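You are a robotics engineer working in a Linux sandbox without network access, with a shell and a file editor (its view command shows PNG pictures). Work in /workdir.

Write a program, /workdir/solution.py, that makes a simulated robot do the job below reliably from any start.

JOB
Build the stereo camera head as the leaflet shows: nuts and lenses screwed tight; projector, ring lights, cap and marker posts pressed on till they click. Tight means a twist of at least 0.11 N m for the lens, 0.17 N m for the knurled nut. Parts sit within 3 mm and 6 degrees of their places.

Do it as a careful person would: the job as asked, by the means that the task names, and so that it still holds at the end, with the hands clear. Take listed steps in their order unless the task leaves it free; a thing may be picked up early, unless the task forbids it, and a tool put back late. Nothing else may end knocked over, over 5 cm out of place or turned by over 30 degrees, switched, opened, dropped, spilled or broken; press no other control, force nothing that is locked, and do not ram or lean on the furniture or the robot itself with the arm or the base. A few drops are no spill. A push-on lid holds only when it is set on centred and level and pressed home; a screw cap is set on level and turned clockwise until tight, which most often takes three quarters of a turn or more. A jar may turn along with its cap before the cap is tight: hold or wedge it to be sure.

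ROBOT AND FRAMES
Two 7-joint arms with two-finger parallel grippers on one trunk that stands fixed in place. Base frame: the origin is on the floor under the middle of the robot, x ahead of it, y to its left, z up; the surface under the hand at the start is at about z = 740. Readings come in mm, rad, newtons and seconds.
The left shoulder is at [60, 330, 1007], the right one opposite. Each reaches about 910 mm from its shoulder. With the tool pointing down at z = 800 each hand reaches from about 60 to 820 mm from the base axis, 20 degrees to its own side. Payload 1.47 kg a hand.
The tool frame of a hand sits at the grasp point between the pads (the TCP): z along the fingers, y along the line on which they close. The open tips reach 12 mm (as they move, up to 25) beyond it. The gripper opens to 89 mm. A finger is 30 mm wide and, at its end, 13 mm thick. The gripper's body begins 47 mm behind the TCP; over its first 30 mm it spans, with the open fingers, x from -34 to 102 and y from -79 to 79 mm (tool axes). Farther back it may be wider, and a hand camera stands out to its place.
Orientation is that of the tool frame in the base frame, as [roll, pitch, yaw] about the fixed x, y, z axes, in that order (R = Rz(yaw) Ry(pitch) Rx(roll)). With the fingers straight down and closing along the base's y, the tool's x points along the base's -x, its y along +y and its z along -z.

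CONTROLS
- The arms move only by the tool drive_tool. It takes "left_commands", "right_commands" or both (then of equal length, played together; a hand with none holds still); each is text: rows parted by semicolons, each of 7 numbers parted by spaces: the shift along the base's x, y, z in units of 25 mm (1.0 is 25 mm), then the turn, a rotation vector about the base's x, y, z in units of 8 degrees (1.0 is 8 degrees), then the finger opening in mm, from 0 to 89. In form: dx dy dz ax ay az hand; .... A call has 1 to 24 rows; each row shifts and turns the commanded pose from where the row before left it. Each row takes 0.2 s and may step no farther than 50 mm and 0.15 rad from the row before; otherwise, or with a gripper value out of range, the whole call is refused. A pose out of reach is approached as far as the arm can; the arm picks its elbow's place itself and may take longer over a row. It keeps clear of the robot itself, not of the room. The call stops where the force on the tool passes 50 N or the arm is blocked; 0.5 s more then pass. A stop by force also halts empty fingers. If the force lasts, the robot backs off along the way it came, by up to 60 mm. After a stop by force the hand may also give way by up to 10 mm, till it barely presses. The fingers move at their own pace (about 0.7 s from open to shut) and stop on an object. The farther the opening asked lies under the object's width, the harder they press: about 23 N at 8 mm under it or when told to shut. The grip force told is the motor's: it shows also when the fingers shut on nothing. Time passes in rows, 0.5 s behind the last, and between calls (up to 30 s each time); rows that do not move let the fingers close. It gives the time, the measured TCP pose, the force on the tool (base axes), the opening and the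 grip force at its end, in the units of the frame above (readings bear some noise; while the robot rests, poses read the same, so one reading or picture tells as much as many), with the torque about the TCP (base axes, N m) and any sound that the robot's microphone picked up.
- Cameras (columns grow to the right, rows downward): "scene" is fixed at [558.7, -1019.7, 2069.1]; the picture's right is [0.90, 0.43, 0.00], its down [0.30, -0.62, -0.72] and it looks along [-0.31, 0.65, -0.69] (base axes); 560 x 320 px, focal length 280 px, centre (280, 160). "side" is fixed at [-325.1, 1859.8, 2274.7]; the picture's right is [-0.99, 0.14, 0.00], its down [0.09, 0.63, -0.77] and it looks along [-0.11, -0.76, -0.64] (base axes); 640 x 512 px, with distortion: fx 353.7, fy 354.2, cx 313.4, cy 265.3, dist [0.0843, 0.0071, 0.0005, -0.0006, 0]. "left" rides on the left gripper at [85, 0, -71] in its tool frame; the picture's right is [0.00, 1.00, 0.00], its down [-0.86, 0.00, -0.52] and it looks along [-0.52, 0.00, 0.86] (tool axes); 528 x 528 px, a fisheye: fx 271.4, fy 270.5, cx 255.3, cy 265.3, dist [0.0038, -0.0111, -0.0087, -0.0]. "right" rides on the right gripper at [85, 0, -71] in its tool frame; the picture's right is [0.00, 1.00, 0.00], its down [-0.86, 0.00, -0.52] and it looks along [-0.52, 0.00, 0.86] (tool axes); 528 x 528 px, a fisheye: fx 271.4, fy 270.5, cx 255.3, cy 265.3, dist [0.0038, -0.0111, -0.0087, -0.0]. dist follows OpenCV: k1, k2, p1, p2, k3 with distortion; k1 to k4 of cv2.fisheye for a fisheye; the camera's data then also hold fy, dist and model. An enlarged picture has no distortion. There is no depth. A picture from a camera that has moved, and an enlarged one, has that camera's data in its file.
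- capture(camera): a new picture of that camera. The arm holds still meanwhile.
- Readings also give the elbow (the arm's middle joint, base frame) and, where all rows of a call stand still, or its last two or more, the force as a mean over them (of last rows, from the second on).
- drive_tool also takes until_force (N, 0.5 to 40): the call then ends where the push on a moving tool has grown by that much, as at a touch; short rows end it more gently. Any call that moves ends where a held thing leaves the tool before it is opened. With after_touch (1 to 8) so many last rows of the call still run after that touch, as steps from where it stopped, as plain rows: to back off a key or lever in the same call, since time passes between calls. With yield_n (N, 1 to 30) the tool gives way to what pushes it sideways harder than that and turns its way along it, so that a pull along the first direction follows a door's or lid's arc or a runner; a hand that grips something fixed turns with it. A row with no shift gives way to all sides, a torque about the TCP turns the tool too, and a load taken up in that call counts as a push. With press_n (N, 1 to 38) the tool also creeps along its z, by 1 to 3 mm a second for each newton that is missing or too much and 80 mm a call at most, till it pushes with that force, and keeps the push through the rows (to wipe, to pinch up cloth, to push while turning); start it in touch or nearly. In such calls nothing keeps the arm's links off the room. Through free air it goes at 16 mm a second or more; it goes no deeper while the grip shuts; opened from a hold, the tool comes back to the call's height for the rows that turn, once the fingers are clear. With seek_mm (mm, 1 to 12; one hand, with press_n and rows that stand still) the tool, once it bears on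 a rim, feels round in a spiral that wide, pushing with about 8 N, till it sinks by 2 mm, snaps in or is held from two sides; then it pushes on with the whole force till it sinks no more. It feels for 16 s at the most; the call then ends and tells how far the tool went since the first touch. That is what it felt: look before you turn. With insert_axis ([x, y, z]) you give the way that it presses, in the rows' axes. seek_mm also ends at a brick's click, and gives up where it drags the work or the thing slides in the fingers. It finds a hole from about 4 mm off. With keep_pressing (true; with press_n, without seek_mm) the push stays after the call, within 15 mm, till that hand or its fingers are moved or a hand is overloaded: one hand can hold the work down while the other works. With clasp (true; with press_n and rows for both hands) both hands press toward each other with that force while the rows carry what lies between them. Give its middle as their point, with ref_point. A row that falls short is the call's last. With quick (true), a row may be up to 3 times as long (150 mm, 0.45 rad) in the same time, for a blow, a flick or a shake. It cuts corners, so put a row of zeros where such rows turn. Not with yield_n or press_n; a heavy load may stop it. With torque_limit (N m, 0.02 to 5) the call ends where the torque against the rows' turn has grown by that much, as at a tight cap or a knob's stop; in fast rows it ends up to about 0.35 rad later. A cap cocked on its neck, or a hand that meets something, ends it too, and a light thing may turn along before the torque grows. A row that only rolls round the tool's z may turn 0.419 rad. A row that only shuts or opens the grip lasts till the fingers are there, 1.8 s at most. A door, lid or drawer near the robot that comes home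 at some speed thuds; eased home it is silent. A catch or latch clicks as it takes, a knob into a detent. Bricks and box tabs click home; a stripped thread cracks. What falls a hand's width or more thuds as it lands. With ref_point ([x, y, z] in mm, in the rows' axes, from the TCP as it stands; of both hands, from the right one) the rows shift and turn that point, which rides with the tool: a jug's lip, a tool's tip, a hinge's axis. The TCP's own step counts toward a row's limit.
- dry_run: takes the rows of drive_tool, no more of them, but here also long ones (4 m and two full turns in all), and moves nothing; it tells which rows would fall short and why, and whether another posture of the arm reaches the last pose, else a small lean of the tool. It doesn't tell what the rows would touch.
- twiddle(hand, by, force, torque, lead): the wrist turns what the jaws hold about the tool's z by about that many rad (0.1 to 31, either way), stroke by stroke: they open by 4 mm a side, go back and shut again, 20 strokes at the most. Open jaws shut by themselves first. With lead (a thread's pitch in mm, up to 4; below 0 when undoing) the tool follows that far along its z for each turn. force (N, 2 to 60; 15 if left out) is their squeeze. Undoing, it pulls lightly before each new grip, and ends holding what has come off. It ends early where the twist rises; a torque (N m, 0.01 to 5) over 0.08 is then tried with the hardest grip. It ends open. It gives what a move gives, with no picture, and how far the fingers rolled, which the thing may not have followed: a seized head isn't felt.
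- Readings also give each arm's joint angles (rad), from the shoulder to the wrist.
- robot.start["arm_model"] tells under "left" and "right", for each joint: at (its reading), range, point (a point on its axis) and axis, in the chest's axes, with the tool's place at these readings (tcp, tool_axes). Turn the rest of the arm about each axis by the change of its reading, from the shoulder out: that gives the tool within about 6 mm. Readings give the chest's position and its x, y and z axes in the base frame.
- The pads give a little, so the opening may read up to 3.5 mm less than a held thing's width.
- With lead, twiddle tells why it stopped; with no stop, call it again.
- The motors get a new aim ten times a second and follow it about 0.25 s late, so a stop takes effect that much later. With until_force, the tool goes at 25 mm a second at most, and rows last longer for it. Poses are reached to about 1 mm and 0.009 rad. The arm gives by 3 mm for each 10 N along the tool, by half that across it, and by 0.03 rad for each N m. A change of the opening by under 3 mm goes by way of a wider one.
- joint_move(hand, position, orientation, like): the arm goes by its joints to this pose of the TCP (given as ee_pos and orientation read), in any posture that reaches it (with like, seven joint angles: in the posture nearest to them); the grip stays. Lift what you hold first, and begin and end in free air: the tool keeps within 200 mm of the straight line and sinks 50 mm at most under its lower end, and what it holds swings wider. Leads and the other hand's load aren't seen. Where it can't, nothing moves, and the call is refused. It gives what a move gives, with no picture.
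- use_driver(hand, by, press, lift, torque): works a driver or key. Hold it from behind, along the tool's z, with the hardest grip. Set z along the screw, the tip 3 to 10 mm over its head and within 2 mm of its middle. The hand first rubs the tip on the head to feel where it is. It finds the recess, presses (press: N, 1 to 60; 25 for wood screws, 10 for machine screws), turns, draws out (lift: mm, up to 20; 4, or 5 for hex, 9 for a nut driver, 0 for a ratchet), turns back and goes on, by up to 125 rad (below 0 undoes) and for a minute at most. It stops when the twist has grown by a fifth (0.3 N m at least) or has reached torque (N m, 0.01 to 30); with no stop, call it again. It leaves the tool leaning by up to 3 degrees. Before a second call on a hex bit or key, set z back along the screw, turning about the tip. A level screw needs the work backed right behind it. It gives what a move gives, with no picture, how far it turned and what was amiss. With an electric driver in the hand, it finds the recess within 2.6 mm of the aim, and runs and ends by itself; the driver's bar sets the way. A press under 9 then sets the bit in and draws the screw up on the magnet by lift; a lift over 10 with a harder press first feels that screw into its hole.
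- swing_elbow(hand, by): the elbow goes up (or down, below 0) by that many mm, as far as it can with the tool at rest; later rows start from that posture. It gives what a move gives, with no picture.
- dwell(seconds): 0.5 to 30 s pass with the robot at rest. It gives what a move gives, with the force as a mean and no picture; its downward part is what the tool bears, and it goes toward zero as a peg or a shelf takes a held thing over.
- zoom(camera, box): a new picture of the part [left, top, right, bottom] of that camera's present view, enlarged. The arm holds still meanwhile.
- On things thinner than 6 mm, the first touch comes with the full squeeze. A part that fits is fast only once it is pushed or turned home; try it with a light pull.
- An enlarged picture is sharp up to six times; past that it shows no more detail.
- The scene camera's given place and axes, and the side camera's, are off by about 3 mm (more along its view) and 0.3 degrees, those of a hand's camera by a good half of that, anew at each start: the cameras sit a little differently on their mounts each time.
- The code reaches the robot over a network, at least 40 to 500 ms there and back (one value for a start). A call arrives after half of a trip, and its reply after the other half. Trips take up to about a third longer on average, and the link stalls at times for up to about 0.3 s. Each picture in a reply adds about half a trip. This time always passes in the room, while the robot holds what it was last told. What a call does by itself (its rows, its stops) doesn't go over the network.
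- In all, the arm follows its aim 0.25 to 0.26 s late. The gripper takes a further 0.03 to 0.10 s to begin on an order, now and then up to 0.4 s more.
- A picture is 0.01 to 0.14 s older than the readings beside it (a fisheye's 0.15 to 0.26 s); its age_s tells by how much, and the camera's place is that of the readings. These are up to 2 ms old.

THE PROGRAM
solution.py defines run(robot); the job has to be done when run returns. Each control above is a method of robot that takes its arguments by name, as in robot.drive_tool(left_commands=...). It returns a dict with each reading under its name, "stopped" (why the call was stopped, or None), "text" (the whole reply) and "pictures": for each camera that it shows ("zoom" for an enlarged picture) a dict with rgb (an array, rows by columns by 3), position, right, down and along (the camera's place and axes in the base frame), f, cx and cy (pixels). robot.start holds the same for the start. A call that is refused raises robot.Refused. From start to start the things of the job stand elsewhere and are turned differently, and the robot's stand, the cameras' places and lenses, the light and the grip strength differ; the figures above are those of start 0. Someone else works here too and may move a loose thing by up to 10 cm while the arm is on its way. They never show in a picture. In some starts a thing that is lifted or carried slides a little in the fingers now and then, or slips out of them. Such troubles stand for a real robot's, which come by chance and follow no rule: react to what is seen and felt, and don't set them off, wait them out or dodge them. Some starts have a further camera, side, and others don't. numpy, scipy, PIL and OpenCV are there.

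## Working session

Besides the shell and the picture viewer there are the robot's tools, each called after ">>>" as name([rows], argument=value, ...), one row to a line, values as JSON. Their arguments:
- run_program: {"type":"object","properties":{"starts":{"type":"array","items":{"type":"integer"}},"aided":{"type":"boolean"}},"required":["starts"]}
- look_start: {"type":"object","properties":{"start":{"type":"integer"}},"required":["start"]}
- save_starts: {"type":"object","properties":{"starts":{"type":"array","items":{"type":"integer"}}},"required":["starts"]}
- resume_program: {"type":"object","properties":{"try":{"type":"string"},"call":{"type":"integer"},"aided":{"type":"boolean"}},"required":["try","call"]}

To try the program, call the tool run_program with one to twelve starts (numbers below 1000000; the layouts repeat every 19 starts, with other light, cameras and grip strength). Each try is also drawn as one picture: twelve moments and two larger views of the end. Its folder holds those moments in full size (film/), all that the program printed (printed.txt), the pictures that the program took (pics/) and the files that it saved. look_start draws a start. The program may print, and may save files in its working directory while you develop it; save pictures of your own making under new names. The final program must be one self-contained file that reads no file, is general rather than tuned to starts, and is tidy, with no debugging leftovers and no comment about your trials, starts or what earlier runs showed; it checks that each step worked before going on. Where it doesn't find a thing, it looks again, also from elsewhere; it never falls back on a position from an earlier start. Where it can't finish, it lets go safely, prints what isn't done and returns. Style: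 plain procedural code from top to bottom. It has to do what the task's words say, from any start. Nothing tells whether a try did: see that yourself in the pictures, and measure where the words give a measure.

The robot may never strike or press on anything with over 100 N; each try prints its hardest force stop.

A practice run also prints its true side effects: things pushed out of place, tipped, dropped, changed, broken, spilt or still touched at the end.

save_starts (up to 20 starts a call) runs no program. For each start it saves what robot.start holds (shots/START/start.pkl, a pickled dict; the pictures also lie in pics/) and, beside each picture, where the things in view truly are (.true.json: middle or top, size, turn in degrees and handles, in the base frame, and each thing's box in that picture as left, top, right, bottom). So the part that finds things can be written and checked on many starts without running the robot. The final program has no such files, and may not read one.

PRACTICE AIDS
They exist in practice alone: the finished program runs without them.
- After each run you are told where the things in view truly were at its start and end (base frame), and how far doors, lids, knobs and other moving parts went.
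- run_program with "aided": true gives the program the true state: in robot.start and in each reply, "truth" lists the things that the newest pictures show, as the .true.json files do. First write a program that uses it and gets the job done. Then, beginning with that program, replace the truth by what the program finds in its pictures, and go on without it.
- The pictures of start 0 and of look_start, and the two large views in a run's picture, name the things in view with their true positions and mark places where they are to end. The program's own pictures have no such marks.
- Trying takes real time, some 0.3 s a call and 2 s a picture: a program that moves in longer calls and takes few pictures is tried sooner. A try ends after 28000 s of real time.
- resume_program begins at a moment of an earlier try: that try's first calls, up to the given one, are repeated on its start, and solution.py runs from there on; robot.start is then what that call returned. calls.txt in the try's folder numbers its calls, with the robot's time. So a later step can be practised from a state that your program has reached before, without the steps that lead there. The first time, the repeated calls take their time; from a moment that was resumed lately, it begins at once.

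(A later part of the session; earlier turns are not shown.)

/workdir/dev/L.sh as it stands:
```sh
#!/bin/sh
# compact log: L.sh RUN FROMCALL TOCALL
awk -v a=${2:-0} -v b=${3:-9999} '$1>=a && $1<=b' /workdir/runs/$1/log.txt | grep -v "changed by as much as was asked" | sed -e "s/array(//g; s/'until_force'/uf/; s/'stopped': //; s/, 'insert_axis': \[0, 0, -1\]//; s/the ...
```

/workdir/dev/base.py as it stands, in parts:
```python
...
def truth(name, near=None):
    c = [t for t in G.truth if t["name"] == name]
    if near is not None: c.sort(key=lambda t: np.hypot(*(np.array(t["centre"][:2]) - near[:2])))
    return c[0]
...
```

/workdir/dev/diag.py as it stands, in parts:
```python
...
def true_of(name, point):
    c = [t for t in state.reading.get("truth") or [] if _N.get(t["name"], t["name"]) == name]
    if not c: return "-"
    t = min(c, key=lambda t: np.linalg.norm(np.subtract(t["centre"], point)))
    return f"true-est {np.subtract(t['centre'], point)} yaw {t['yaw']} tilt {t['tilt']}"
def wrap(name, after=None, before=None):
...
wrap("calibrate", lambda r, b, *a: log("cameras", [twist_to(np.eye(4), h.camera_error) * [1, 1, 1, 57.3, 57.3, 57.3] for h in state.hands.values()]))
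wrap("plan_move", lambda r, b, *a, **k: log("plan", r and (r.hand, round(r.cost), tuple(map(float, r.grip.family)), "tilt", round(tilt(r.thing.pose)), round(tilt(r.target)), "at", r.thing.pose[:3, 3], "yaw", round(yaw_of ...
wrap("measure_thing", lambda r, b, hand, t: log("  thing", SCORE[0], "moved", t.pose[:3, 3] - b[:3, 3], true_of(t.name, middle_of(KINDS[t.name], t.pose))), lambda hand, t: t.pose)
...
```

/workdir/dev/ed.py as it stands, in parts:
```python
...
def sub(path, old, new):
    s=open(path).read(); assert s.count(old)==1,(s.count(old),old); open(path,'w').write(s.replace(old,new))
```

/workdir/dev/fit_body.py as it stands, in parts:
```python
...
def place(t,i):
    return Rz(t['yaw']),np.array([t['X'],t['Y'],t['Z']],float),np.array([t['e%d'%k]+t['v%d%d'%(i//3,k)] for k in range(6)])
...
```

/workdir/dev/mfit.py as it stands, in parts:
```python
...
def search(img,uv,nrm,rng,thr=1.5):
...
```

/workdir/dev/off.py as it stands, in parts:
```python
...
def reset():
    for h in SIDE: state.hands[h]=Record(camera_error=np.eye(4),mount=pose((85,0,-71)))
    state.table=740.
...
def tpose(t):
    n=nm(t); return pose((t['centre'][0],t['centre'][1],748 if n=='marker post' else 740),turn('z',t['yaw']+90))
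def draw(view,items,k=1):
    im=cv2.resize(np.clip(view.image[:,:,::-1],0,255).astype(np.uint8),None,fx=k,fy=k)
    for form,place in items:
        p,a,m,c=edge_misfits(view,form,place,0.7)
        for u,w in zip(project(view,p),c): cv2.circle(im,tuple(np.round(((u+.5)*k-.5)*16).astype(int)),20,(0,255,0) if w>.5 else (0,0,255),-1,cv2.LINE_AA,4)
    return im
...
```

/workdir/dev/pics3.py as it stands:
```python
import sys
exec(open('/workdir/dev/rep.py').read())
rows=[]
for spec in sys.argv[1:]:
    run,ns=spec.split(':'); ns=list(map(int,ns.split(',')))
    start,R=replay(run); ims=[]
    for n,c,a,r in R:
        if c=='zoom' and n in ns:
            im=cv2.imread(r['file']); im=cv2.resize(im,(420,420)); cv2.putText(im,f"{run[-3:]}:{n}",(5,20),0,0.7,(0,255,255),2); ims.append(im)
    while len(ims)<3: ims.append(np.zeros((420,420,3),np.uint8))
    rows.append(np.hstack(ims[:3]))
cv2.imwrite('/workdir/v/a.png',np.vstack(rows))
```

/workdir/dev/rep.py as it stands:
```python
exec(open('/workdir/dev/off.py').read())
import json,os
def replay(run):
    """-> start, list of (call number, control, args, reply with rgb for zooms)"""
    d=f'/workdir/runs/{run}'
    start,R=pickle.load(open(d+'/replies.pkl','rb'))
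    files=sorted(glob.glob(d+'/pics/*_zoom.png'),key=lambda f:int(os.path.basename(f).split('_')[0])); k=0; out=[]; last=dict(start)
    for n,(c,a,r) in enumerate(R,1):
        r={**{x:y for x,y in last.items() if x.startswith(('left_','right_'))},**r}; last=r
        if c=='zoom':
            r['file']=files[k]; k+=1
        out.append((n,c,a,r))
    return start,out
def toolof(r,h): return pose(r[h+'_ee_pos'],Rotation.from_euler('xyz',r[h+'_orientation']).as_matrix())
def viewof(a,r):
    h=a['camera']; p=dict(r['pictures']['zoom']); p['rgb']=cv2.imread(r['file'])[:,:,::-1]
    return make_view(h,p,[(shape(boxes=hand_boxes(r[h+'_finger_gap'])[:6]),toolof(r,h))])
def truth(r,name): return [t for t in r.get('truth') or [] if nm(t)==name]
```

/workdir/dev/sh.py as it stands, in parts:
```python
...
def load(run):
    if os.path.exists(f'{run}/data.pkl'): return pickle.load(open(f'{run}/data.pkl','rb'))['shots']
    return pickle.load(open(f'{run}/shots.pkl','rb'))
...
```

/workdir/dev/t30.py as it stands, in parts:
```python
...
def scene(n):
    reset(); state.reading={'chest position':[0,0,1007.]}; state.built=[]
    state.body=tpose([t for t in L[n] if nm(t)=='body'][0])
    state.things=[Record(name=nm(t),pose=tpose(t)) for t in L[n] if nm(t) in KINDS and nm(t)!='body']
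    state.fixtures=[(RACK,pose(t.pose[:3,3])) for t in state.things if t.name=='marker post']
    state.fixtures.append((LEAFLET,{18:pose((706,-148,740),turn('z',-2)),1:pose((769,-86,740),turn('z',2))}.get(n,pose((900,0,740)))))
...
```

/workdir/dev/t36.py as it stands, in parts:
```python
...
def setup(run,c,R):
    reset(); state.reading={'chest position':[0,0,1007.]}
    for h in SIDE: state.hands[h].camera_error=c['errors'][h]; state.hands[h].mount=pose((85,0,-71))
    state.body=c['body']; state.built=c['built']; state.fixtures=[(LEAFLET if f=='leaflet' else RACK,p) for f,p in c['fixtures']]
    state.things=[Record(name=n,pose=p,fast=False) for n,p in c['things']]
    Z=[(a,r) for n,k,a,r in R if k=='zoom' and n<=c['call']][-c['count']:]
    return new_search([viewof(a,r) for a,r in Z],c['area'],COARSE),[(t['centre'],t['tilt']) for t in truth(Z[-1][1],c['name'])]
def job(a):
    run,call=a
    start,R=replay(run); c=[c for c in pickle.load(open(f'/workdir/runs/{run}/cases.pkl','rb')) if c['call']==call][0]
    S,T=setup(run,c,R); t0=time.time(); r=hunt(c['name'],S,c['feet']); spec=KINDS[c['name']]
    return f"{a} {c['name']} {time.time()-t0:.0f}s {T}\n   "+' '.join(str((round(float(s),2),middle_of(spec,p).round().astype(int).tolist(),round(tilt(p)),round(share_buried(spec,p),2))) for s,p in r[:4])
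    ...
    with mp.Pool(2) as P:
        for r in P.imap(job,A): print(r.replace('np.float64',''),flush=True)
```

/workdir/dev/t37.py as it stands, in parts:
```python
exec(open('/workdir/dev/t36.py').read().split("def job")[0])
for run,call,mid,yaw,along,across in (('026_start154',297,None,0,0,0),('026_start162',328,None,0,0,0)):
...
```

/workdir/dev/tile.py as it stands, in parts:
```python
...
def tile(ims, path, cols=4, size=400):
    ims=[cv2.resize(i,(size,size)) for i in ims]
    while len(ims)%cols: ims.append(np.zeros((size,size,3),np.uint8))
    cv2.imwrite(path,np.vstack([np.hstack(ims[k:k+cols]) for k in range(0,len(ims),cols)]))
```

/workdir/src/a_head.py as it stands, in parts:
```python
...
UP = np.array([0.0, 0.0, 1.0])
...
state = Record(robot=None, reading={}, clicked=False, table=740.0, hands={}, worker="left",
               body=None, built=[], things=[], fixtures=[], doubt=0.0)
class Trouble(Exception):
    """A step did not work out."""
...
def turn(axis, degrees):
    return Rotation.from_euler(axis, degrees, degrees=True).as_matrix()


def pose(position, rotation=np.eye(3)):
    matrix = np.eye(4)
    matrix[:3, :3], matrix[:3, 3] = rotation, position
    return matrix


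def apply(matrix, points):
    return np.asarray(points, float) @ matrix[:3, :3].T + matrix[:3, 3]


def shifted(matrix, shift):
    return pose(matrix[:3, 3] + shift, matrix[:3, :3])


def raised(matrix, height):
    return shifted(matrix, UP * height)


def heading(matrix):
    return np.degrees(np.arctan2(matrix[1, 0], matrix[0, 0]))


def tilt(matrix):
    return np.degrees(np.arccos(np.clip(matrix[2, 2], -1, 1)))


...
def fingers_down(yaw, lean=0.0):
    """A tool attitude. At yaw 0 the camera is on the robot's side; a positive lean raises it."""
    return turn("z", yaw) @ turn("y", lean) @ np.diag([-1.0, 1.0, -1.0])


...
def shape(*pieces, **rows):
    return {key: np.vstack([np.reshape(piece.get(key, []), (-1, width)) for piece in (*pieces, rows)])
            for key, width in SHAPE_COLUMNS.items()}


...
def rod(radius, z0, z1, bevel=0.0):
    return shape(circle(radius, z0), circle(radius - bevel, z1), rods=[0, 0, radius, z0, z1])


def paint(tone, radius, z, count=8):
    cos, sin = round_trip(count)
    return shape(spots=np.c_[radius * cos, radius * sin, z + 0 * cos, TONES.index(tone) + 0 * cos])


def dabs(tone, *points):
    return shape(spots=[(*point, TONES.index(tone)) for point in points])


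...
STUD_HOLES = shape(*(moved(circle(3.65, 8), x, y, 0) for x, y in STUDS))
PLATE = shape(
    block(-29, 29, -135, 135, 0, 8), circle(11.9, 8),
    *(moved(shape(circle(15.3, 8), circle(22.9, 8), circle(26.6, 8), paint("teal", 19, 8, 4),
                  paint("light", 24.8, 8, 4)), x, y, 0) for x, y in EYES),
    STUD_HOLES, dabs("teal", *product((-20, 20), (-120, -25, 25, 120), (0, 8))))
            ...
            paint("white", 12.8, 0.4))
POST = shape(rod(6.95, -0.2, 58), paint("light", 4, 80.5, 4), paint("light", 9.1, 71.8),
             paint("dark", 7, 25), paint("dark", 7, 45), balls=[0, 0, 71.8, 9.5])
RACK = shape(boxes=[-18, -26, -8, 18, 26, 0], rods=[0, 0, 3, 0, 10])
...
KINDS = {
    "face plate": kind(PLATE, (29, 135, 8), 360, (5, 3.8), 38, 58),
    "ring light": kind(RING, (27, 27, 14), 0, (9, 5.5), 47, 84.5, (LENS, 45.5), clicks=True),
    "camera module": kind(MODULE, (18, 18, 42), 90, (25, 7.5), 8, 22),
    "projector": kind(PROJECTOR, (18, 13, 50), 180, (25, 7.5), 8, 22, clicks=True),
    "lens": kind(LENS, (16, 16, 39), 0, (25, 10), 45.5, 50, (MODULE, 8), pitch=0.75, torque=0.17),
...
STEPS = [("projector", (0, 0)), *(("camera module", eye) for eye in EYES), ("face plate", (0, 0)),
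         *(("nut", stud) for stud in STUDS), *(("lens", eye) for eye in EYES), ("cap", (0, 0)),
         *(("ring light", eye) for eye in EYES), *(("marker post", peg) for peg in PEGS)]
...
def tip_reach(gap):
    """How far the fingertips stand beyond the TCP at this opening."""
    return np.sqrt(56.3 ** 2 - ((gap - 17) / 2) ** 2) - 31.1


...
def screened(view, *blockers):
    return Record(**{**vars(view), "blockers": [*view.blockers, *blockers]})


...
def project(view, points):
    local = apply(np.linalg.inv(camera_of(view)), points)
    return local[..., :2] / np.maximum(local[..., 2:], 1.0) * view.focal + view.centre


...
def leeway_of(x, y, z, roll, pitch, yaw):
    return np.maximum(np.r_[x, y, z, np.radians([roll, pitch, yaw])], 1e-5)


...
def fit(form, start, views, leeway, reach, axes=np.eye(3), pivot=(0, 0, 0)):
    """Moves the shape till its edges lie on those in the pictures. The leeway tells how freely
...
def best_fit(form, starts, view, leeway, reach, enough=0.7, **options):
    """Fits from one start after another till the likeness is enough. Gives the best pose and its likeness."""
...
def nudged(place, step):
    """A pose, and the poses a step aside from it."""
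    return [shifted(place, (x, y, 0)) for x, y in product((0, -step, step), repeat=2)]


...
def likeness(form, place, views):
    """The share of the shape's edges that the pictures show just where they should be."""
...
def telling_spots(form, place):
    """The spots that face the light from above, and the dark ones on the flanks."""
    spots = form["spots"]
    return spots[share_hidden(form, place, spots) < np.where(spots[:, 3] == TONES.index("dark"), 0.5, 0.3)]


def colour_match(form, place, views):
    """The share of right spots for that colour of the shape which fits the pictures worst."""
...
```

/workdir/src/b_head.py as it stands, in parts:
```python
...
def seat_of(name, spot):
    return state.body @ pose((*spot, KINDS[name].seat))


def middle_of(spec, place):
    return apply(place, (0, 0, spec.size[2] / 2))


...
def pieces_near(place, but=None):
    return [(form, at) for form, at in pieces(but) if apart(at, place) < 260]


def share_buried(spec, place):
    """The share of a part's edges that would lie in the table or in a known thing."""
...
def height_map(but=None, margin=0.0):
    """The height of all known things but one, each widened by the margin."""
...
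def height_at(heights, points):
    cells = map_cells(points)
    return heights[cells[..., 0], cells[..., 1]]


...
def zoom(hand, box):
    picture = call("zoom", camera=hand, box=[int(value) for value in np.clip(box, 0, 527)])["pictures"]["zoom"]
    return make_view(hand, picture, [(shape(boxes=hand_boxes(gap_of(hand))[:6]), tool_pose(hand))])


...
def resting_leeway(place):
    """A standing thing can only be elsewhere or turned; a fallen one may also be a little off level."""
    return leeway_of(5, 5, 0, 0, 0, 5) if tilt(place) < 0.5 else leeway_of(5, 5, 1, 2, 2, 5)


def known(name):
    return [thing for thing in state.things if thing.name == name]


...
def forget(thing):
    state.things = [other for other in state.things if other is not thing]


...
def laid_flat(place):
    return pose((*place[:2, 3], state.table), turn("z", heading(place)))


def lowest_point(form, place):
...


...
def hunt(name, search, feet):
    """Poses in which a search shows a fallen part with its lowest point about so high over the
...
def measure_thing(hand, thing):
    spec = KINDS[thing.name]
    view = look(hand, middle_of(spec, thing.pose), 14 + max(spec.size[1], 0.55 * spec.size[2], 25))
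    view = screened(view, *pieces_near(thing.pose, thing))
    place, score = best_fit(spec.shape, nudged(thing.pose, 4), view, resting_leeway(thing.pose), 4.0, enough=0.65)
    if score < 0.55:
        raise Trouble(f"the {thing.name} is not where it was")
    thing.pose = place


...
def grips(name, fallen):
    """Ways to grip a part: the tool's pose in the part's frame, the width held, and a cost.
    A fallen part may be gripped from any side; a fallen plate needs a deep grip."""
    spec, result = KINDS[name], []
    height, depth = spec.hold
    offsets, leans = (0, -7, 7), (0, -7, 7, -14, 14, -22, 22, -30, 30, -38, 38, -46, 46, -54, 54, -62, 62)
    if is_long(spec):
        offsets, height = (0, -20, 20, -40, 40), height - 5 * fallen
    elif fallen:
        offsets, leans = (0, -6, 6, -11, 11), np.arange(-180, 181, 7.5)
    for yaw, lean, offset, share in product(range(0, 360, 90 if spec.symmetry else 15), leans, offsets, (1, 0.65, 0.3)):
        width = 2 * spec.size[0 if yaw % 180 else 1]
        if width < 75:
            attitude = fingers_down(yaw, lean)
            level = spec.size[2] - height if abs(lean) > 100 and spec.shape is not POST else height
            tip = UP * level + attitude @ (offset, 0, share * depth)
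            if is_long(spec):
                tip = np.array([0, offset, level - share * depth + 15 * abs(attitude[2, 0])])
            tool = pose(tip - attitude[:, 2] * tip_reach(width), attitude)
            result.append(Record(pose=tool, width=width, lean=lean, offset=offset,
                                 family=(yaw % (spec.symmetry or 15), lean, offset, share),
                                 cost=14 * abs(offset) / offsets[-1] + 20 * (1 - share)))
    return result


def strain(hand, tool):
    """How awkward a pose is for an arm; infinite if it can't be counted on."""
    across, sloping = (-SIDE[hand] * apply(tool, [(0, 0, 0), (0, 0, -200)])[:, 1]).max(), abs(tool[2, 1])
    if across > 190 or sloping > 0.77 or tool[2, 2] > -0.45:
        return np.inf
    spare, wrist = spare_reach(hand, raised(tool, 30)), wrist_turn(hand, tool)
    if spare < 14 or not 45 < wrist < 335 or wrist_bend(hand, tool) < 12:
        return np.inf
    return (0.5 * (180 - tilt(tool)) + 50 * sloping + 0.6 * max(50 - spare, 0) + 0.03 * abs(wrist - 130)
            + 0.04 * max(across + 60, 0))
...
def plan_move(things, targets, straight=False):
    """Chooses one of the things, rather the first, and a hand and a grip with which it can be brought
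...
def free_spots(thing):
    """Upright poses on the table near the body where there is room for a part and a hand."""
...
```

```bash
cd /workdir; grep -h "examined" runs/02[3-7]_start*/log.txt | awk '{print}' | sed -e 's/true-est/E/' | python3 -c "
import sys,re,numpy as np,collections
D=collections.defaultdict(lambda:([],[]))
for l in sys.stdin:
    m=re.search(r'examined (.*?) ([\d.]+) \[.*?\] tilt (\d+) E \[(.*?)\]',l)
    if not m: continue
    e=np.linalg.norm([float(x) for x in m[4].split()])
    D[m[1]][int(e>4)].append((float(m[2]),int(m[3]),round(e)))
for k,(a,b) in D.items():
    print(k,'TRUE',sorted(x[0] for x in a)); print('   FALSE',sorted(b,reverse=True)[:10])
"
```

```text
projector TRUE [0.59, 0.63, 0.68, 0.68, 0.69, 0.7, 0.71, 0.73, 0.76, 0.76, 0.76, 0.77, 0.77, 0.78, 0.79, 0.79, 0.8, 0.8, 0.82]
   FALSE []
ring light TRUE [0.69, 0.9, 0.94, 0.95]
   FALSE []
face plate TRUE [0.88, 0.91, 0.92, 0.92, 0.92, 0.92, 0.93, 0.93, 0.93]
   FALSE [(0.69, 96, 159), (0.69, 95, 143), (0.69, 95, 143), (0.69, 94, 142), (0.68, 112, 160), (0.68, 90, 158), (0.67, 112, 169), (0.67, 87, 165), (0.65, 95, 191), (0.49, 109, 147)]
camera module TRUE [0.54, 0.57, 0.6, 0.63, 0.65, 0.66, 0.67, 0.68, 0.68, 0.68, 0.69, 0.69, 0.72, 0.74, 0.74, 0.74, 0.74, 0.75, 0.75, 0.77]
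   FALSE []
nut TRUE [0.7, 0.74, 0.76, 0.77, 0.79, 0.79, 0.82, 0.84]
   FALSE [(0.42, 74, 440), (0.41, 78, 422), (0.4, 81, 422), (0.39, 101, 277), (0.37, 91, 286), (0.34, 94, 275), (0.33, 114, 207), (0.31, 111, 273), (0.31, 66, 188), (0.26, 108, 175)]
lens TRUE [0.59, 0.6, 0.61, 0.61, 0.62, 0.64, 0.65, 0.65, 0.65, 0.66, 0.68, 0.68, 0.7, 0.7, 0.7, 0.7, 0.7, 0.7, 0.71, 0.75, 0.81]
   FALSE [(0.66, 179, 228), (0.66, 179, 228), (0.66, 178, 227), (0.65, 179, 169), (0.64, 179, 146), (0.64, 175, 169), (0.6, 178, 169), (0.58, 171, 147), (0.35, 174, 4), (0.21, 72, 156)]
marker post TRUE [0.39, 0.47, 0.47, 0.48, 0.48, 0.49, 0.49, 0.5, 0.5, 0.5, 0.5, 0.5, 0.51, 0.51, 0.54, 0.54, 0.55, 0.56, 0.62, 0.7, 0.71, 0.72, 0.73]
   FALSE [(0.52, 100, 24), (0.51, 100, 24), (0.37, 93, 12), (0.29, 40, 75), (0.25, 89, 463), (0.25, 88, 461), (0.25, 82, 129), (0.24, 118, 88), (0.24, 90, 464), (0.23, 72, 130)]
cap TRUE [0.82]
   FALSE []
```

```bash
cd /workdir; export OMP_NUM_THREADS=1 OPENBLAS_NUM_THREADS=1; cat > dev/t39.py <<'E'
exec(open('/workdir/dev/t36.py').read().split('def job')[0])
run='027_start199'
start,R=replay(run); C=pickle.load(open(f'/workdir/runs/{run}/cases.pkl','rb'))
ims=[]
for call in (488,587,866):
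    c=[c for c in C if c['call']==call][0]
    S,T=setup(run,c,R); spec=KINDS[c['name']]
    r=hunt(c['name'],S,c['feet'])
    print(call,T)
    for s,p in r[:3]:
        V=[screened(v,*pieces_near(p)) for v in S.views]
        print('  ',round(s,2),middle_of(spec,p),round(tilt(p)),'like',likeness(spec.shape,p,V),'col',colour_match(spec.shape,p,V),'bur',share_buried(spec,p))
    p=r[0][1]
    for v in S.views:
        v=screened(v,*pieces_near(p)); im=draw(v,[(spec.shape,p)],2); u=(project(v,middle_of(spec,p))*2).astype(int)
        im=cv2.getRectSubPix(im,(560,560),(float(u[0]),float(u[1]))); ims.append(im)
tile(ims,'/workdir/v/a.png',3,500)
E
python3 dev/t39.py
```

```text
488 [([410.0, 100.0, 789.0], 0), ([478.0, -44.0, 753.0], 81), ([592.0, 9.0, 789.0], 0)]
   0.51 [459.39 -29.78 749.17] 100 like 0.5833895895375505 col 0.7777778 bur 0.0
   0.5 [477.8  -43.69 752.57] 81 like 0.6767387548421967 col 0.54105675 bur 0.0
   0.49 [477.83 -43.7  752.72] 81 like 0.6760209416478414 col 0.5324704 bur 0.0
587 [([410.0, 100.0, 789.0], 0), ([471.0, -23.0, 748.0], 88), ([592.0, 9.0, 789.0], 0)]
   0.45 [470.94 -23.4  748.65] 88 like 0.6206569229805038 col 0.53115815 bur 0.0
   0.45 [471.   -23.43 748.67] 88 like 0.6223696427833869 col 0.5268947 bur 0.0
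   0.45 [470.98 -23.44 748.65] 88 like 0.6199758257041403 col 0.5293917 bur 0.0
866 [([492.0, -71.0, 789.0], 0), ([476.0, -11.0, 748.0], 88), ([592.0, 9.0, 789.0], 0)]
   0.47 [476.38 -11.35 748.3 ] 88 like 0.6492869552488054 col 0.5294118 bur 0.0
   0.47 [476.39 -11.35 748.34] 88 like 0.6465631438073823 col 0.5294118 bur 0.0
   0.47 [476.38 -11.34 748.35] 88 like 0.6465347976311886 col 0.5294118 bur 0.0
```

View /workdir/v/a.png

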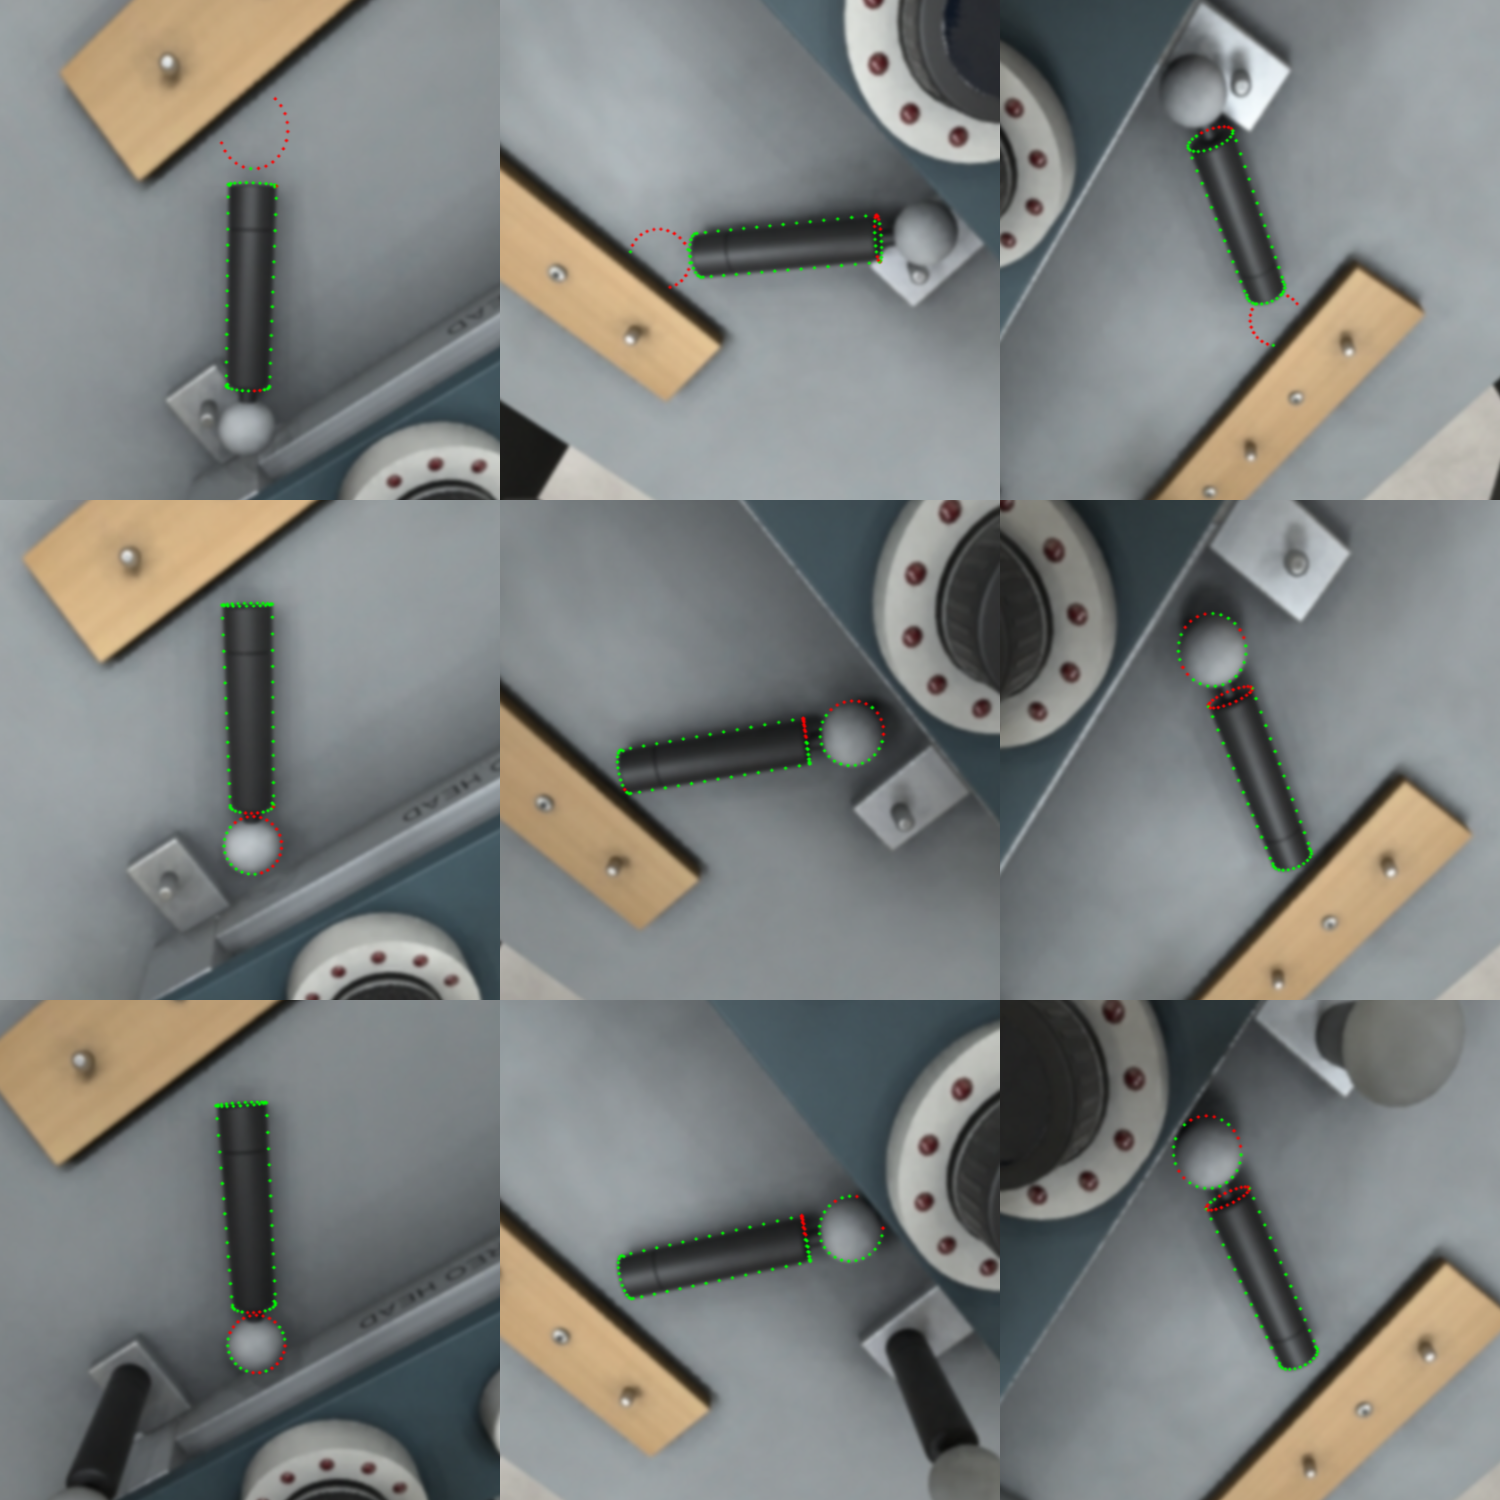

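```bash
cd /workdir; export OMP_NUM_THREADS=1 OPENBLAS_NUM_THREADS=1; dev/L.sh 027_start202 90 125 200; dev/L.sh 027_start202 370 405 200; grep zoom runs/027_start202/calls.txt | awk '($1>92 && $1<101)||($1>370 && $1<379)'; python3 dev/pics3.py 027_start202:97,99,375 027_start202:377,118,120
```

```text
 92 171 body 0.79 moved [-0.1 0.4 0. ] 0.01 E [-0.2 -0.7 0. ] yaw -90.0 tilt 0
 92 171 inspect 0.87 height -0.3 off [ 0.2 -0. ] E [-0.5 -0.7 0.3] yaw -90.0 tilt 0
 92 171 == face plate (0, 0)
 97 181 thing 0.79 moved [-0.9 -0.5 0. ] E [1.2 0.7 0. ] yaw 101.0 tilt 0
 99 184 !! back off the face plate is not where it was score 0.5 [([735.0, -6.0, 744.0], 0)]
 114 201 stock [('face', [735, -6], 0), ('ring', [689, -198], 0), ('ring', [673, 204], 0), ('lens', [514, 322], 0), ('lens', [591, -184], 0), ('mark', [410, -20], 0), ('mark', [410, 40], 0), ('mark', 
 119 223 thing 0.82 moved [-0.5 -0.4 0. ] E [ 0.9 0.6 -0. ] yaw 101.0 tilt 0
 121 226 thing 0.67 moved [-0.5 0.3 0. ] E [ 1.3 0.3 -0. ] yaw 101.0 tilt 0
 125 234 thing 0.84 moved [-0.7 -0.6 0. ] E [ 0.5 -0. -0. ] yaw 101.0 tilt 0
 125 234 raked [-66.1 -12.8 0. ] 0.0
 125 234 plan ('right', 18, (270.0, 0.0, 0.0, 1.0), 'tilt', 0, 0, 'at', [668.5, -19. , 740. ]), 'yaw', 101, '->', -90, 74, 74)
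 370 715 body 0.73 moved [ 0.4 -0. 0. ] -0.45 E [0.2 0.6 0. ] yaw -90.0 tilt 0
 370 715 inspect 0.85 height -0.7 off [-0.1 0.1] E [-0.2 1.5 0.7] yaw -101.0 tilt 0
 370 715 == ring light (0, 64)
 370 715 plan ('left', 0, (0.0, 0.0, 0.0, 1.0), 'tilt', 0, 0, 'at', [673.5, 204.2, 740. ]), 'yaw', 120, '->', 105, 70, 70)
 375 724 thing 0.9 moved [-0.6 -0.3 0. ] E [0.1 0.1 0. ] yaw -166.0 tilt 0
 377 727 !! back off the ring light is not where it was score 0.51 [([673.0, 204.0, 747.0], 0), ([543.0, -22.0, 794.0], 0)]
 391 742 stock [('ring', [674, 204], 0), ('mark', [410, 40], 0), ('mark', [410, -20], 0), ('mark', [410, 100], 0)] body [544. 41.4 740. ] -0.5
 391 742 plan ('left', 0, (0.0, 0.0, 0.0, 1.0), 'tilt', 0, 0, 'at', [673.8, 204.5, 740. ]), 'yaw', 120, '->', 104, 70, 70)
 395 761 thing 0.84 moved [-0.3 -0.3 0. ] E [-0.5 -0.2 0. ] yaw -166.0 tilt 0
 397 763 thing 0.79 moved [0.2 0.6 0. ] E [-0.7 -0.7 0. ] yaw -166.0 tilt 0
 404 770 load 0.8 slid [0.9 0.2 0.5] [ 0.5 0.3 -0. ] E [-0.3 -0. -0.8] yaw 179.0 tilt 0
 404 770 body 0.84 moved [ 0.6 -0.1 0. ] -0.61 E [-0.6 -0.4 0. ] yaw -90.0 tilt 0
 404 770 seat 0.74 shift [-0.1 -0.2]
 405 773 rel [-0.2 0.6 41.5] 0.2 {uf: 6}
97 180.8 s zoom
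99 183.8 s zoom
375 724.5 s zoom
377 726.7 s zoom
```

View /workdir/v/a.png

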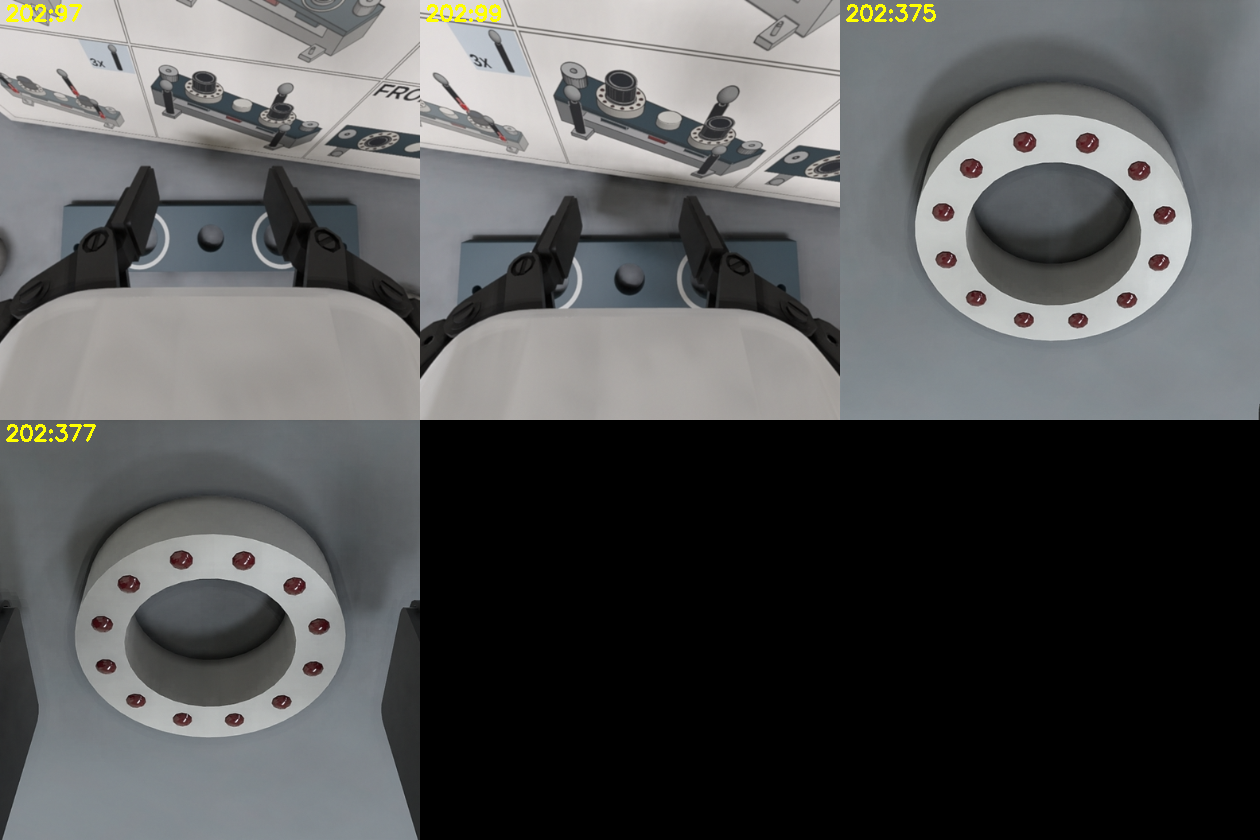

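```bash
cd /workdir; export OMP_NUM_THREADS=1 OPENBLAS_NUM_THREADS=1; grep -h "back off" runs/02[0-7]_start*/log.txt | grep "not where it was score" | sed -e 's/.*off  the //' | cut -c1-70 | sort | awk '{print}' | tr '\n' ';' | cut -c1-3000; echo; cat > dev/t40.py <<'E'
exec(open('/workdir/dev/t36.py').read().split('def job')[0])
run='027_start202'
start,R=replay(run); reset()
import re
for n,name in ((375,'ring light'),(377,'ring light'),(397,'ring light'),(99,'face plate')):
    _,c,a,r=R[n-1]; v=viewof(a,r); t=truth(r,name); t=max(t,key=lambda t:t['centre'][0]); spec=KINDS[name]
    p=tpose(t)
    if name=='face plate': p=max((p,p@pose((0,0,0),turn('z',180))),key=lambda q:likeness(STUD_HOLES,fit(PLATE,q,[v],resting_leeway(q),4),[v]))
    print(n,r['pictures']['zoom'].get('age_s'),r['pictures']['zoom']['f'],v.image.shape,v.grey)
    for lw in (leeway_of(5,5,0,0,0,5),leeway_of(5,5,0.3,0,0,5),leeway_of(5,5,2,0,0,5),leeway_of(5,5,2,1,1,5)):
        q,s=best_fit(spec.shape,nudged(p,4),v,lw,4.0,enough=0.65); print('   ',round(s,2),q[:3,3]-p[:3,3],tilt(q))
E
python3 dev/t40.py
```

```text
  73   171 !! back off <run_path>.Trouble: the camera module is not wh; 158   347 !! back off <run_path>.Trouble: the body is not where it wa; 257   565 !! back off <run_path>.Trouble: the lens is not where it wa; 296   699 !! back off <run_path>.Trouble: the nut is not where it was;body is not where it was score 0.4 [([541.0, 36.0, 796.0], 10)];camera module is not where it was score 0.0 [([362.0, 140.0, 761.0], 0;camera module is not where it was score 0.0 [([440.0, 388.0, 761.0], 0;camera module is not where it was score 0.0 [([835.0, 169.0, 761.0], 0;camera module is not where it was score 0.01 [([362.0, 140.0, 761.0], ;camera module is not where it was score 0.02 [];camera module is not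 where it was score 0.05 [([450.0, 195.0, 761.0], ;cap is not where it was score 0.0 [([428.0, -80.0, 746.0], 0)];face plate is not where it was score 0.5 [([735.0, -6.0, 744.0], 0)];nut is not where it was score 0.0 [([788.0, 336.0, 748.0], 0), ([547.0;nut is not where it was score 0.17 [([498.0, -43.0, 795.0], 0), ([509.;nut is not where it was score 0.37 [([492.0, 241.0, 748.0], 0), ([503.;nut is not where it was score 0.4 [([492.0, 241.0, 748.0], 0), ([503.0;nut is not where it was score 0.51 [([469.0, 302.0, 748.0], 0), ([493.;projector is not where it was score 0.0 [([386.0, 247.0, 765.0], 0)];projector is not where it was score 0.0 [([707.0, 66.0, 765.0], 0)];projector is not where it was score 0.03 [([381.0, 392.0, 765.0], 0)];projector is not where it was score 0.14 [([629.0, 338.0, 765.0], 0)];ring light is not where it was score 0.5 [([673.0, 204.0, 747.0], 0), ;ring light is not where it was score 0.51 [([673.0, 204.0, 747.0], 0),;

375 0.175 957.0 (528, 528, 3) [118.07 123.1  126.65]
    0.87 [-0.46  0.78 -0.  ] 1.2074182697257333e-06
    0.9 [-0.61  0.99 -0.44] 0.0
    0.91 [-0.75  1.2  -0.86] 0.0
    0.91 [-0.82  1.25 -0.93] 0.23277932684570424
377 0.174 776.0 (528, 528, 3) [109.84 113.65 117.04]
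    0.82 [-0.17  1.38  0.  ] 0.0
    0.89 [-0.01  1.08  0.53] 8.537736462515939e-07
    0.9 [0.1  0.87 0.85] 0.0
    0.9 [0.08 0.9  0.82] 0.09283097539397622
397 0.177 790.2 (528, 528, 3) [111.4  116.38 120.6 ]
    0.9 [ 0.42  1.5  -0.  ] 0.0
    0.9 [ 0.35  1.61 -0.17] 0.0
    0.9 [ 0.31  1.67 -0.26] 0.0
    0.9 [ 0.27  1.71 -0.31] 0.15541721786645765
99 0.201 213.7 (528, 528, 3) [167.76 164.41 161.76]
    0.48 [-2.28 -1.21  0.  ] 8.537736462515939e-07
    0.49 [-2.25 -1.17  0.1 ] 0.0
    0.7 [-1.57 -0.13  2.61] 1.2074182697257333e-06
    0.71 [-1.69 -0.19  2.44] 0.26246052524153557
```

```bash
cd /workdir; export OMP_NUM_THREADS=1 OPENBLAS_NUM_THREADS=1; cat dev/ed.py; python3 - <<'E'
exec(open('/workdir/dev/ed.py').read())
sub(A,'''POST = shape(rod(6.95, -0.2, 58), paint("light", 4, 80.5, 4), paint("light", 9.1, 71.8),
             paint("dark", 7, 25), paint("dark", 7, 45), balls=[0, 0, 71.8, 9.5])''',
'''POST = shape(rod(6.95, -0.2, 58), paint("dark", 7, 25), paint("dark", 7, 45), balls=[0, 0, 71.8, 9.5])''')
sub(A,'''    """The spots that face the light from above, and the dark ones on the flanks."""
    spots = form["spots"]
    return''','''    """The spots that face the light from above, the dark ones on the flanks, and the light tops of balls."""
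    tops = [np.add(centre, radius * place[2, :3]) for *centre, radius in form["balls"]]
    spots = shape(form, dabs("light", *tops))["spots"]
    return''')
sub(B,'''    if score < 0.55:
        raise Trouble(f"the {thing.name} is not where it was")''','''    if score < 0.47:
        raise Trouble(f"the {thing.name} is not where it was")''')
sub(B,'''                                 cost=14 * abs(offset) / offsets[-1] + 20 * (1 - share)))
    return result
''','''                                 cost=14 * abs(offset) / offsets[-1] + 20 * (1 - share)))
    return result + shaft_grips() if fallen and spec.shape is POST else result


def shaft_grips():
    """Ways to grip a lying post by its shaft, good only for laying it down elsewhere."""
    result = []
    for yaw, lean, height in product(range(0, 360, 15), (-105, -90, -75, 75, 90, 105), (15, 28, 40)):
        attitude = fingers_down(yaw, lean)
        result.append(Record(pose=pose(UP * height + attitude[:, 2] * (3 - tip_reach(14)), attitude), width=14,
                             lean=lean, offset=0, family=("shaft", lean, height), cost=20 - height / 4))
    return result
''')
sub(D,"tuple(map(float, r.grip.family))","tuple(x if isinstance(x, str) else float(x) for x in r.grip.family)")
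E
python3 dev/t39.py; cat dev/t30.py
```

```text
A,B,D='/workdir/src/a_head.py','/workdir/src/b_head.py','/workdir/dev/diag.py'
def sub(path, old, new):
    s=open(path).read(); assert s.count(old)==1,(s.count(old),old); open(path,'w').write(s.replace(old,new))
488 [([410.0, 100.0, 789.0], 0), ([478.0, -44.0, 753.0], 81), ([592.0, 9.0, 789.0], 0)]
   0.67 [477.74 -43.79 752.21] 82 like 0.6740813421078576 col 0.9878002 bur 0.0
   0.67 [477.81 -43.69 752.65] 81 like 0.6719535640451313 col 0.98160404 bur 0.0
   0.52 [459.39 -29.78 749.17] 100 like 0.5833895895375505 col 0.7867193 bur 0.0
587 [([410.0, 100.0, 789.0], 0), ([471.0, -23.0, 748.0], 88), ([592.0, 9.0, 789.0], 0)]
   0.62 [471.01 -23.43 748.7 ] 88 like 0.6242227017689518 col 0.9884358 bur 0.0
   0.62 [471.02 -23.42 748.76] 87 like 0.6241068713448489 col 0.9884358 bur 0.0
   0.62 [470.94 -23.4  748.65] 88 like 0.6206569229805038 col 0.9892234 bur 0.0
866 [([492.0, -71.0, 789.0], 0), ([476.0, -11.0, 748.0], 88), ([592.0, 9.0, 789.0], 0)]
   0.65 [476.38 -11.35 748.29] 88 like 0.6479096215731442 col 0.99528855 bur 0.0
   0.65 [476.38 -11.35 748.31] 88 like 0.646795922747508 col 0.99464554 bur 0.0
   0.64 [476.38 -11.34 748.35] 88 like 0.6465347976311886 col 0.99483335 bur 0.0
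exec(open('/workdir/dev/off.py').read())
import multiprocessing as mp
L=pickle.load(open('/workdir/dev/layouts.pkl','rb'))
def scene(n):
    reset(); state.reading={'chest position':[0,0,1007.]}; state.built=[]
    state.body=tpose([t for t in L[n] if nm(t)=='body'][0])
    state.things=[Record(name=nm(t),pose=tpose(t)) for t in L[n] if nm(t) in KINDS and nm(t)!='body']
    state.fixtures=[(RACK,pose(t.pose[:3,3])) for t in state.things if t.name=='marker post']
    state.fixtures.append((LEAFLET,{18:pose((706,-148,740),turn('z',-2)),1:pose((769,-86,740),turn('z',2))}.get(n,pose((900,0,740)))))
def job(a):
    n,name,ang,yaw=a
    scene(n); spec=KINDS[name]
    for nm_,spot in STEPS:
        if nm_==name: break
        state.things.remove([t for t in state.things if t.name==nm_][0]) if 0 else forget(known(nm_)[0]); state.built.append((nm_,spot))
    th=known(name)[0]; t0=time.time()
    at=th.pose[:3,3]*(1,1,0)
    if name=='marker post': at=free_spots(Record(name='ring light'))[-1][:3,3]*(1,1,0)
    P=pose(at,turn('z',yaw)@turn('y',ang)); th.pose=raised(P,740-lowest_point(spec.shape,P))
    out=[]
    for k in range(3):
        direct=plan_move([th],[seat_of(name,spot)]) if tilt(th.pose)<25 or name=='marker post' else None
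        if direct: out.append(f"direct c{direct.cost:.0f} {direct.grip.family[1:]}"); break
        p=plan_move([th],free_spots(th))
        if not p: out.append('NONE'); break
        out.append(f"{p.hand[0]} c{p.cost:.0f} {tuple(map(float,p.grip.family[1:]))} pick{180-tilt(th.pose@p.grip.pose):.0f} put{180-tilt(p.target@p.grip.pose):.0f} ->t{tilt(p.target):.0f}")
        th.pose=p.target if tilt(p.target)>60 else laid_flat(p.target)
    return f"{a} {time.time()-t0:.0f}s "+' | '.join(out)
if __name__=='__main__':
    A=[(n,name,ang,yaw) for name in (sys.argv[1:] or KINDS) if name!='face plate' for ang in ((88,) if name=='marker post' else (90,180)) for n,yaw in ((3,40),(10,200))]
    with mp.Pool(2) as P:
        for r in P.imap(job,A): print(r,flush=True)
```

```bash
cd /workdir; export OMP_NUM_THREADS=1 OPENBLAS_NUM_THREADS=1; cat > dev/t41.py <<'E'
exec(open('/workdir/dev/t30.py').read().split('def job')[0])
def job(seed):
    rng=np.random.default_rng(seed); n=int(rng.integers(19)); scene(n)
    step=int(rng.integers(len(STEPS)-3,len(STEPS)))
    for nm_,spot in STEPS[:step]: forget(known(nm_)[0]); state.built.append((nm_,spot))
    name,spot=STEPS[step]; spec=KINDS[name]; th=known(name)[0]; t0=time.time()
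    H=height_map(th)
    while True:
        P=pose(state.body[:3,3]*(1,1,0)+(rng.uniform(-150,90),rng.uniform(-160,160),0),turn('z',rng.uniform(0,360))@turn('y',88))
        P=shifted(P,(P[:3,3]-middle_of(spec,P))*(1,1,0)); P=raised(P,740-lowest_point(spec.shape,P))
        pts=apply(P,[(x,y,z) for x in (-6,6) for y in (-6,6) for z in range(0,82,4)])
        if (height_at(H,pts)<741).all(): break
    th.pose=P; out=[]
    for k in range(3):
        direct=plan_move([th],[seat_of(name,spot)])
        if direct: out.append(f"direct c{direct.cost:.0f} {direct.grip.family[1:]}"); break
        p=plan_move([th],free_spots(th))
        if not p: out.append('NONE'); break
        out.append(f"{p.hand[0]} c{p.cost:.0f} {p.grip.family} pick{180-tilt(th.pose@p.grip.pose):.0f} put{180-tilt(p.target@p.grip.pose):.0f} ->t{tilt(p.target):.0f}")
        th.pose=p.target if tilt(p.target)>60 else laid_flat(p.target)
    return (f"{seed} step{step} {(middle_of(spec,P)-state.body[:3,3])[:2].round()} {heading(P):.0f} {time.time()-t0:.0f}s "+' | '.join(out)).replace('np.float64','')
if __name__=='__main__':
    with mp.Pool(2) as P:
        for r in P.imap(job,range(24)): print(r,flush=True)
E
timeout 560 python3 dev/t41.py
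```

```text
0 step12 [ -85. -147.] 6 28s r c164 ('shaft', 90, 40) pick2 put0 ->t90 | r c161 ('shaft', 90, 40) pick0 put0 ->t90 | r c161 ('shaft', 90, 40) pick0 put0 ->t90
1 step12 [  78. -114.] -18 13s r c162 (0, (90.0), 0, 0.65) pick2 put0 ->t90 | direct c112 ((-60.0), 11, 0.3)
2 step11 [82. 59.] 141 8s l c162 ('shaft', -90, 40) pick2 put0 ->t90 | direct c73 ((52.5), -6, 0.3)
3 step11 [-82.  48.] -109 32s l c182 ('shaft', 90, 40) pick2 put0 ->t90 | l c161 ('shaft', 90, 40) pick0 put0 ->t90 | l c161 ('shaft', 90, 40) pick0 put0 ->t90
4 step13 [-27. 152.] 29 4s NONE
5 step13 [-139. -144.] -0 31s r c161 (0, (90.0), 0, 0.65) pick2 put0 ->t90 | r c157 (0, (90.0), 0, 0.65) pick0 put0 ->t90 | r c157 (0, (90.0), 0, 0.65) pick0 put0 ->t90
6 step12 [-68. -42.] 135 4s direct c101 ((-30.0), 11, 0.65)
7 step12 [65. 88.] 81 3s direct c80 ((-30.0), 11, 0.65)
8 step11 [ 87. -58.] -76 3s direct c74 ((-30.0), 11, 0.65)
9 step13 [-81.  33.] -80 12s l c196 ('shaft', 75, 40) pick13 put15 ->t90 | direct c69 ((60.0), -6, 0.3)
10 step13 [ 68. -88.] -53 3s direct c77 ((-60.0), 6, 0.3)
11 step11 [-114.  137.] 25 4s direct c84 ((60.0), -6, 0.3)
12 step11 [ 77. -99.] 65 3s direct c75 ((-45.0), 11, 0.65)
13 step13 [ 55. 100.] 94 6s NONE
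14 step13 [-63.  65.] -50 8s NONE
15 step13 [  76. -154.] -40 9s r c161 (0, (-90.0), 0, 0.65) pick2 put0 ->t90 | direct c77 ((-37.5), 11, 0.65)
16 step12 [  55. -146.] -71 3s direct c68 ((-30.0), 11, 0.65)
17 step13 [ 89. 106.] 13 7s l c161 (0, (90.0), 0, 0.65) pick2 put0 ->t90 | direct c69 ((60.0), -6, 0.3)
18 step12 [83. 20.] -128 9s l c190 ('shaft', 90, 15) pick2 put0 ->t90 | direct c86 ((-52.5), 6, 0.3)
19 step12 [ 72. -72.] 22 10s r c183 (0, (90.0), 11, 0.65) pick2 put0 ->t90 | direct c111 ((-60.0), 11, 0.3)
20 step11 [87. 62.] 162 8s l c176 ('shaft', -90, 40) pick2 put0 ->t90 | direct c75 ((52.5), -6, 0.3)
21 step13 [-123.  147.] -117 3s direct c66 ((45.0), -11, 0.65)
22 step12 [-102. -132.] -125 12s r c159 (0, (-90.0), 0, 0.65) pick2 put0 ->t90 | direct c69 ((-30.0), 11, 0.65)
23 step13 [  28. -154.] -124 15s r c171 (0, (-82.5), 0, 0.3) pick5 put8 ->t90 | r c161 ('shaft', -90, 40) pick0 put0 ->t90 | direct c76 ((-37.5), 11, 0.65)
```

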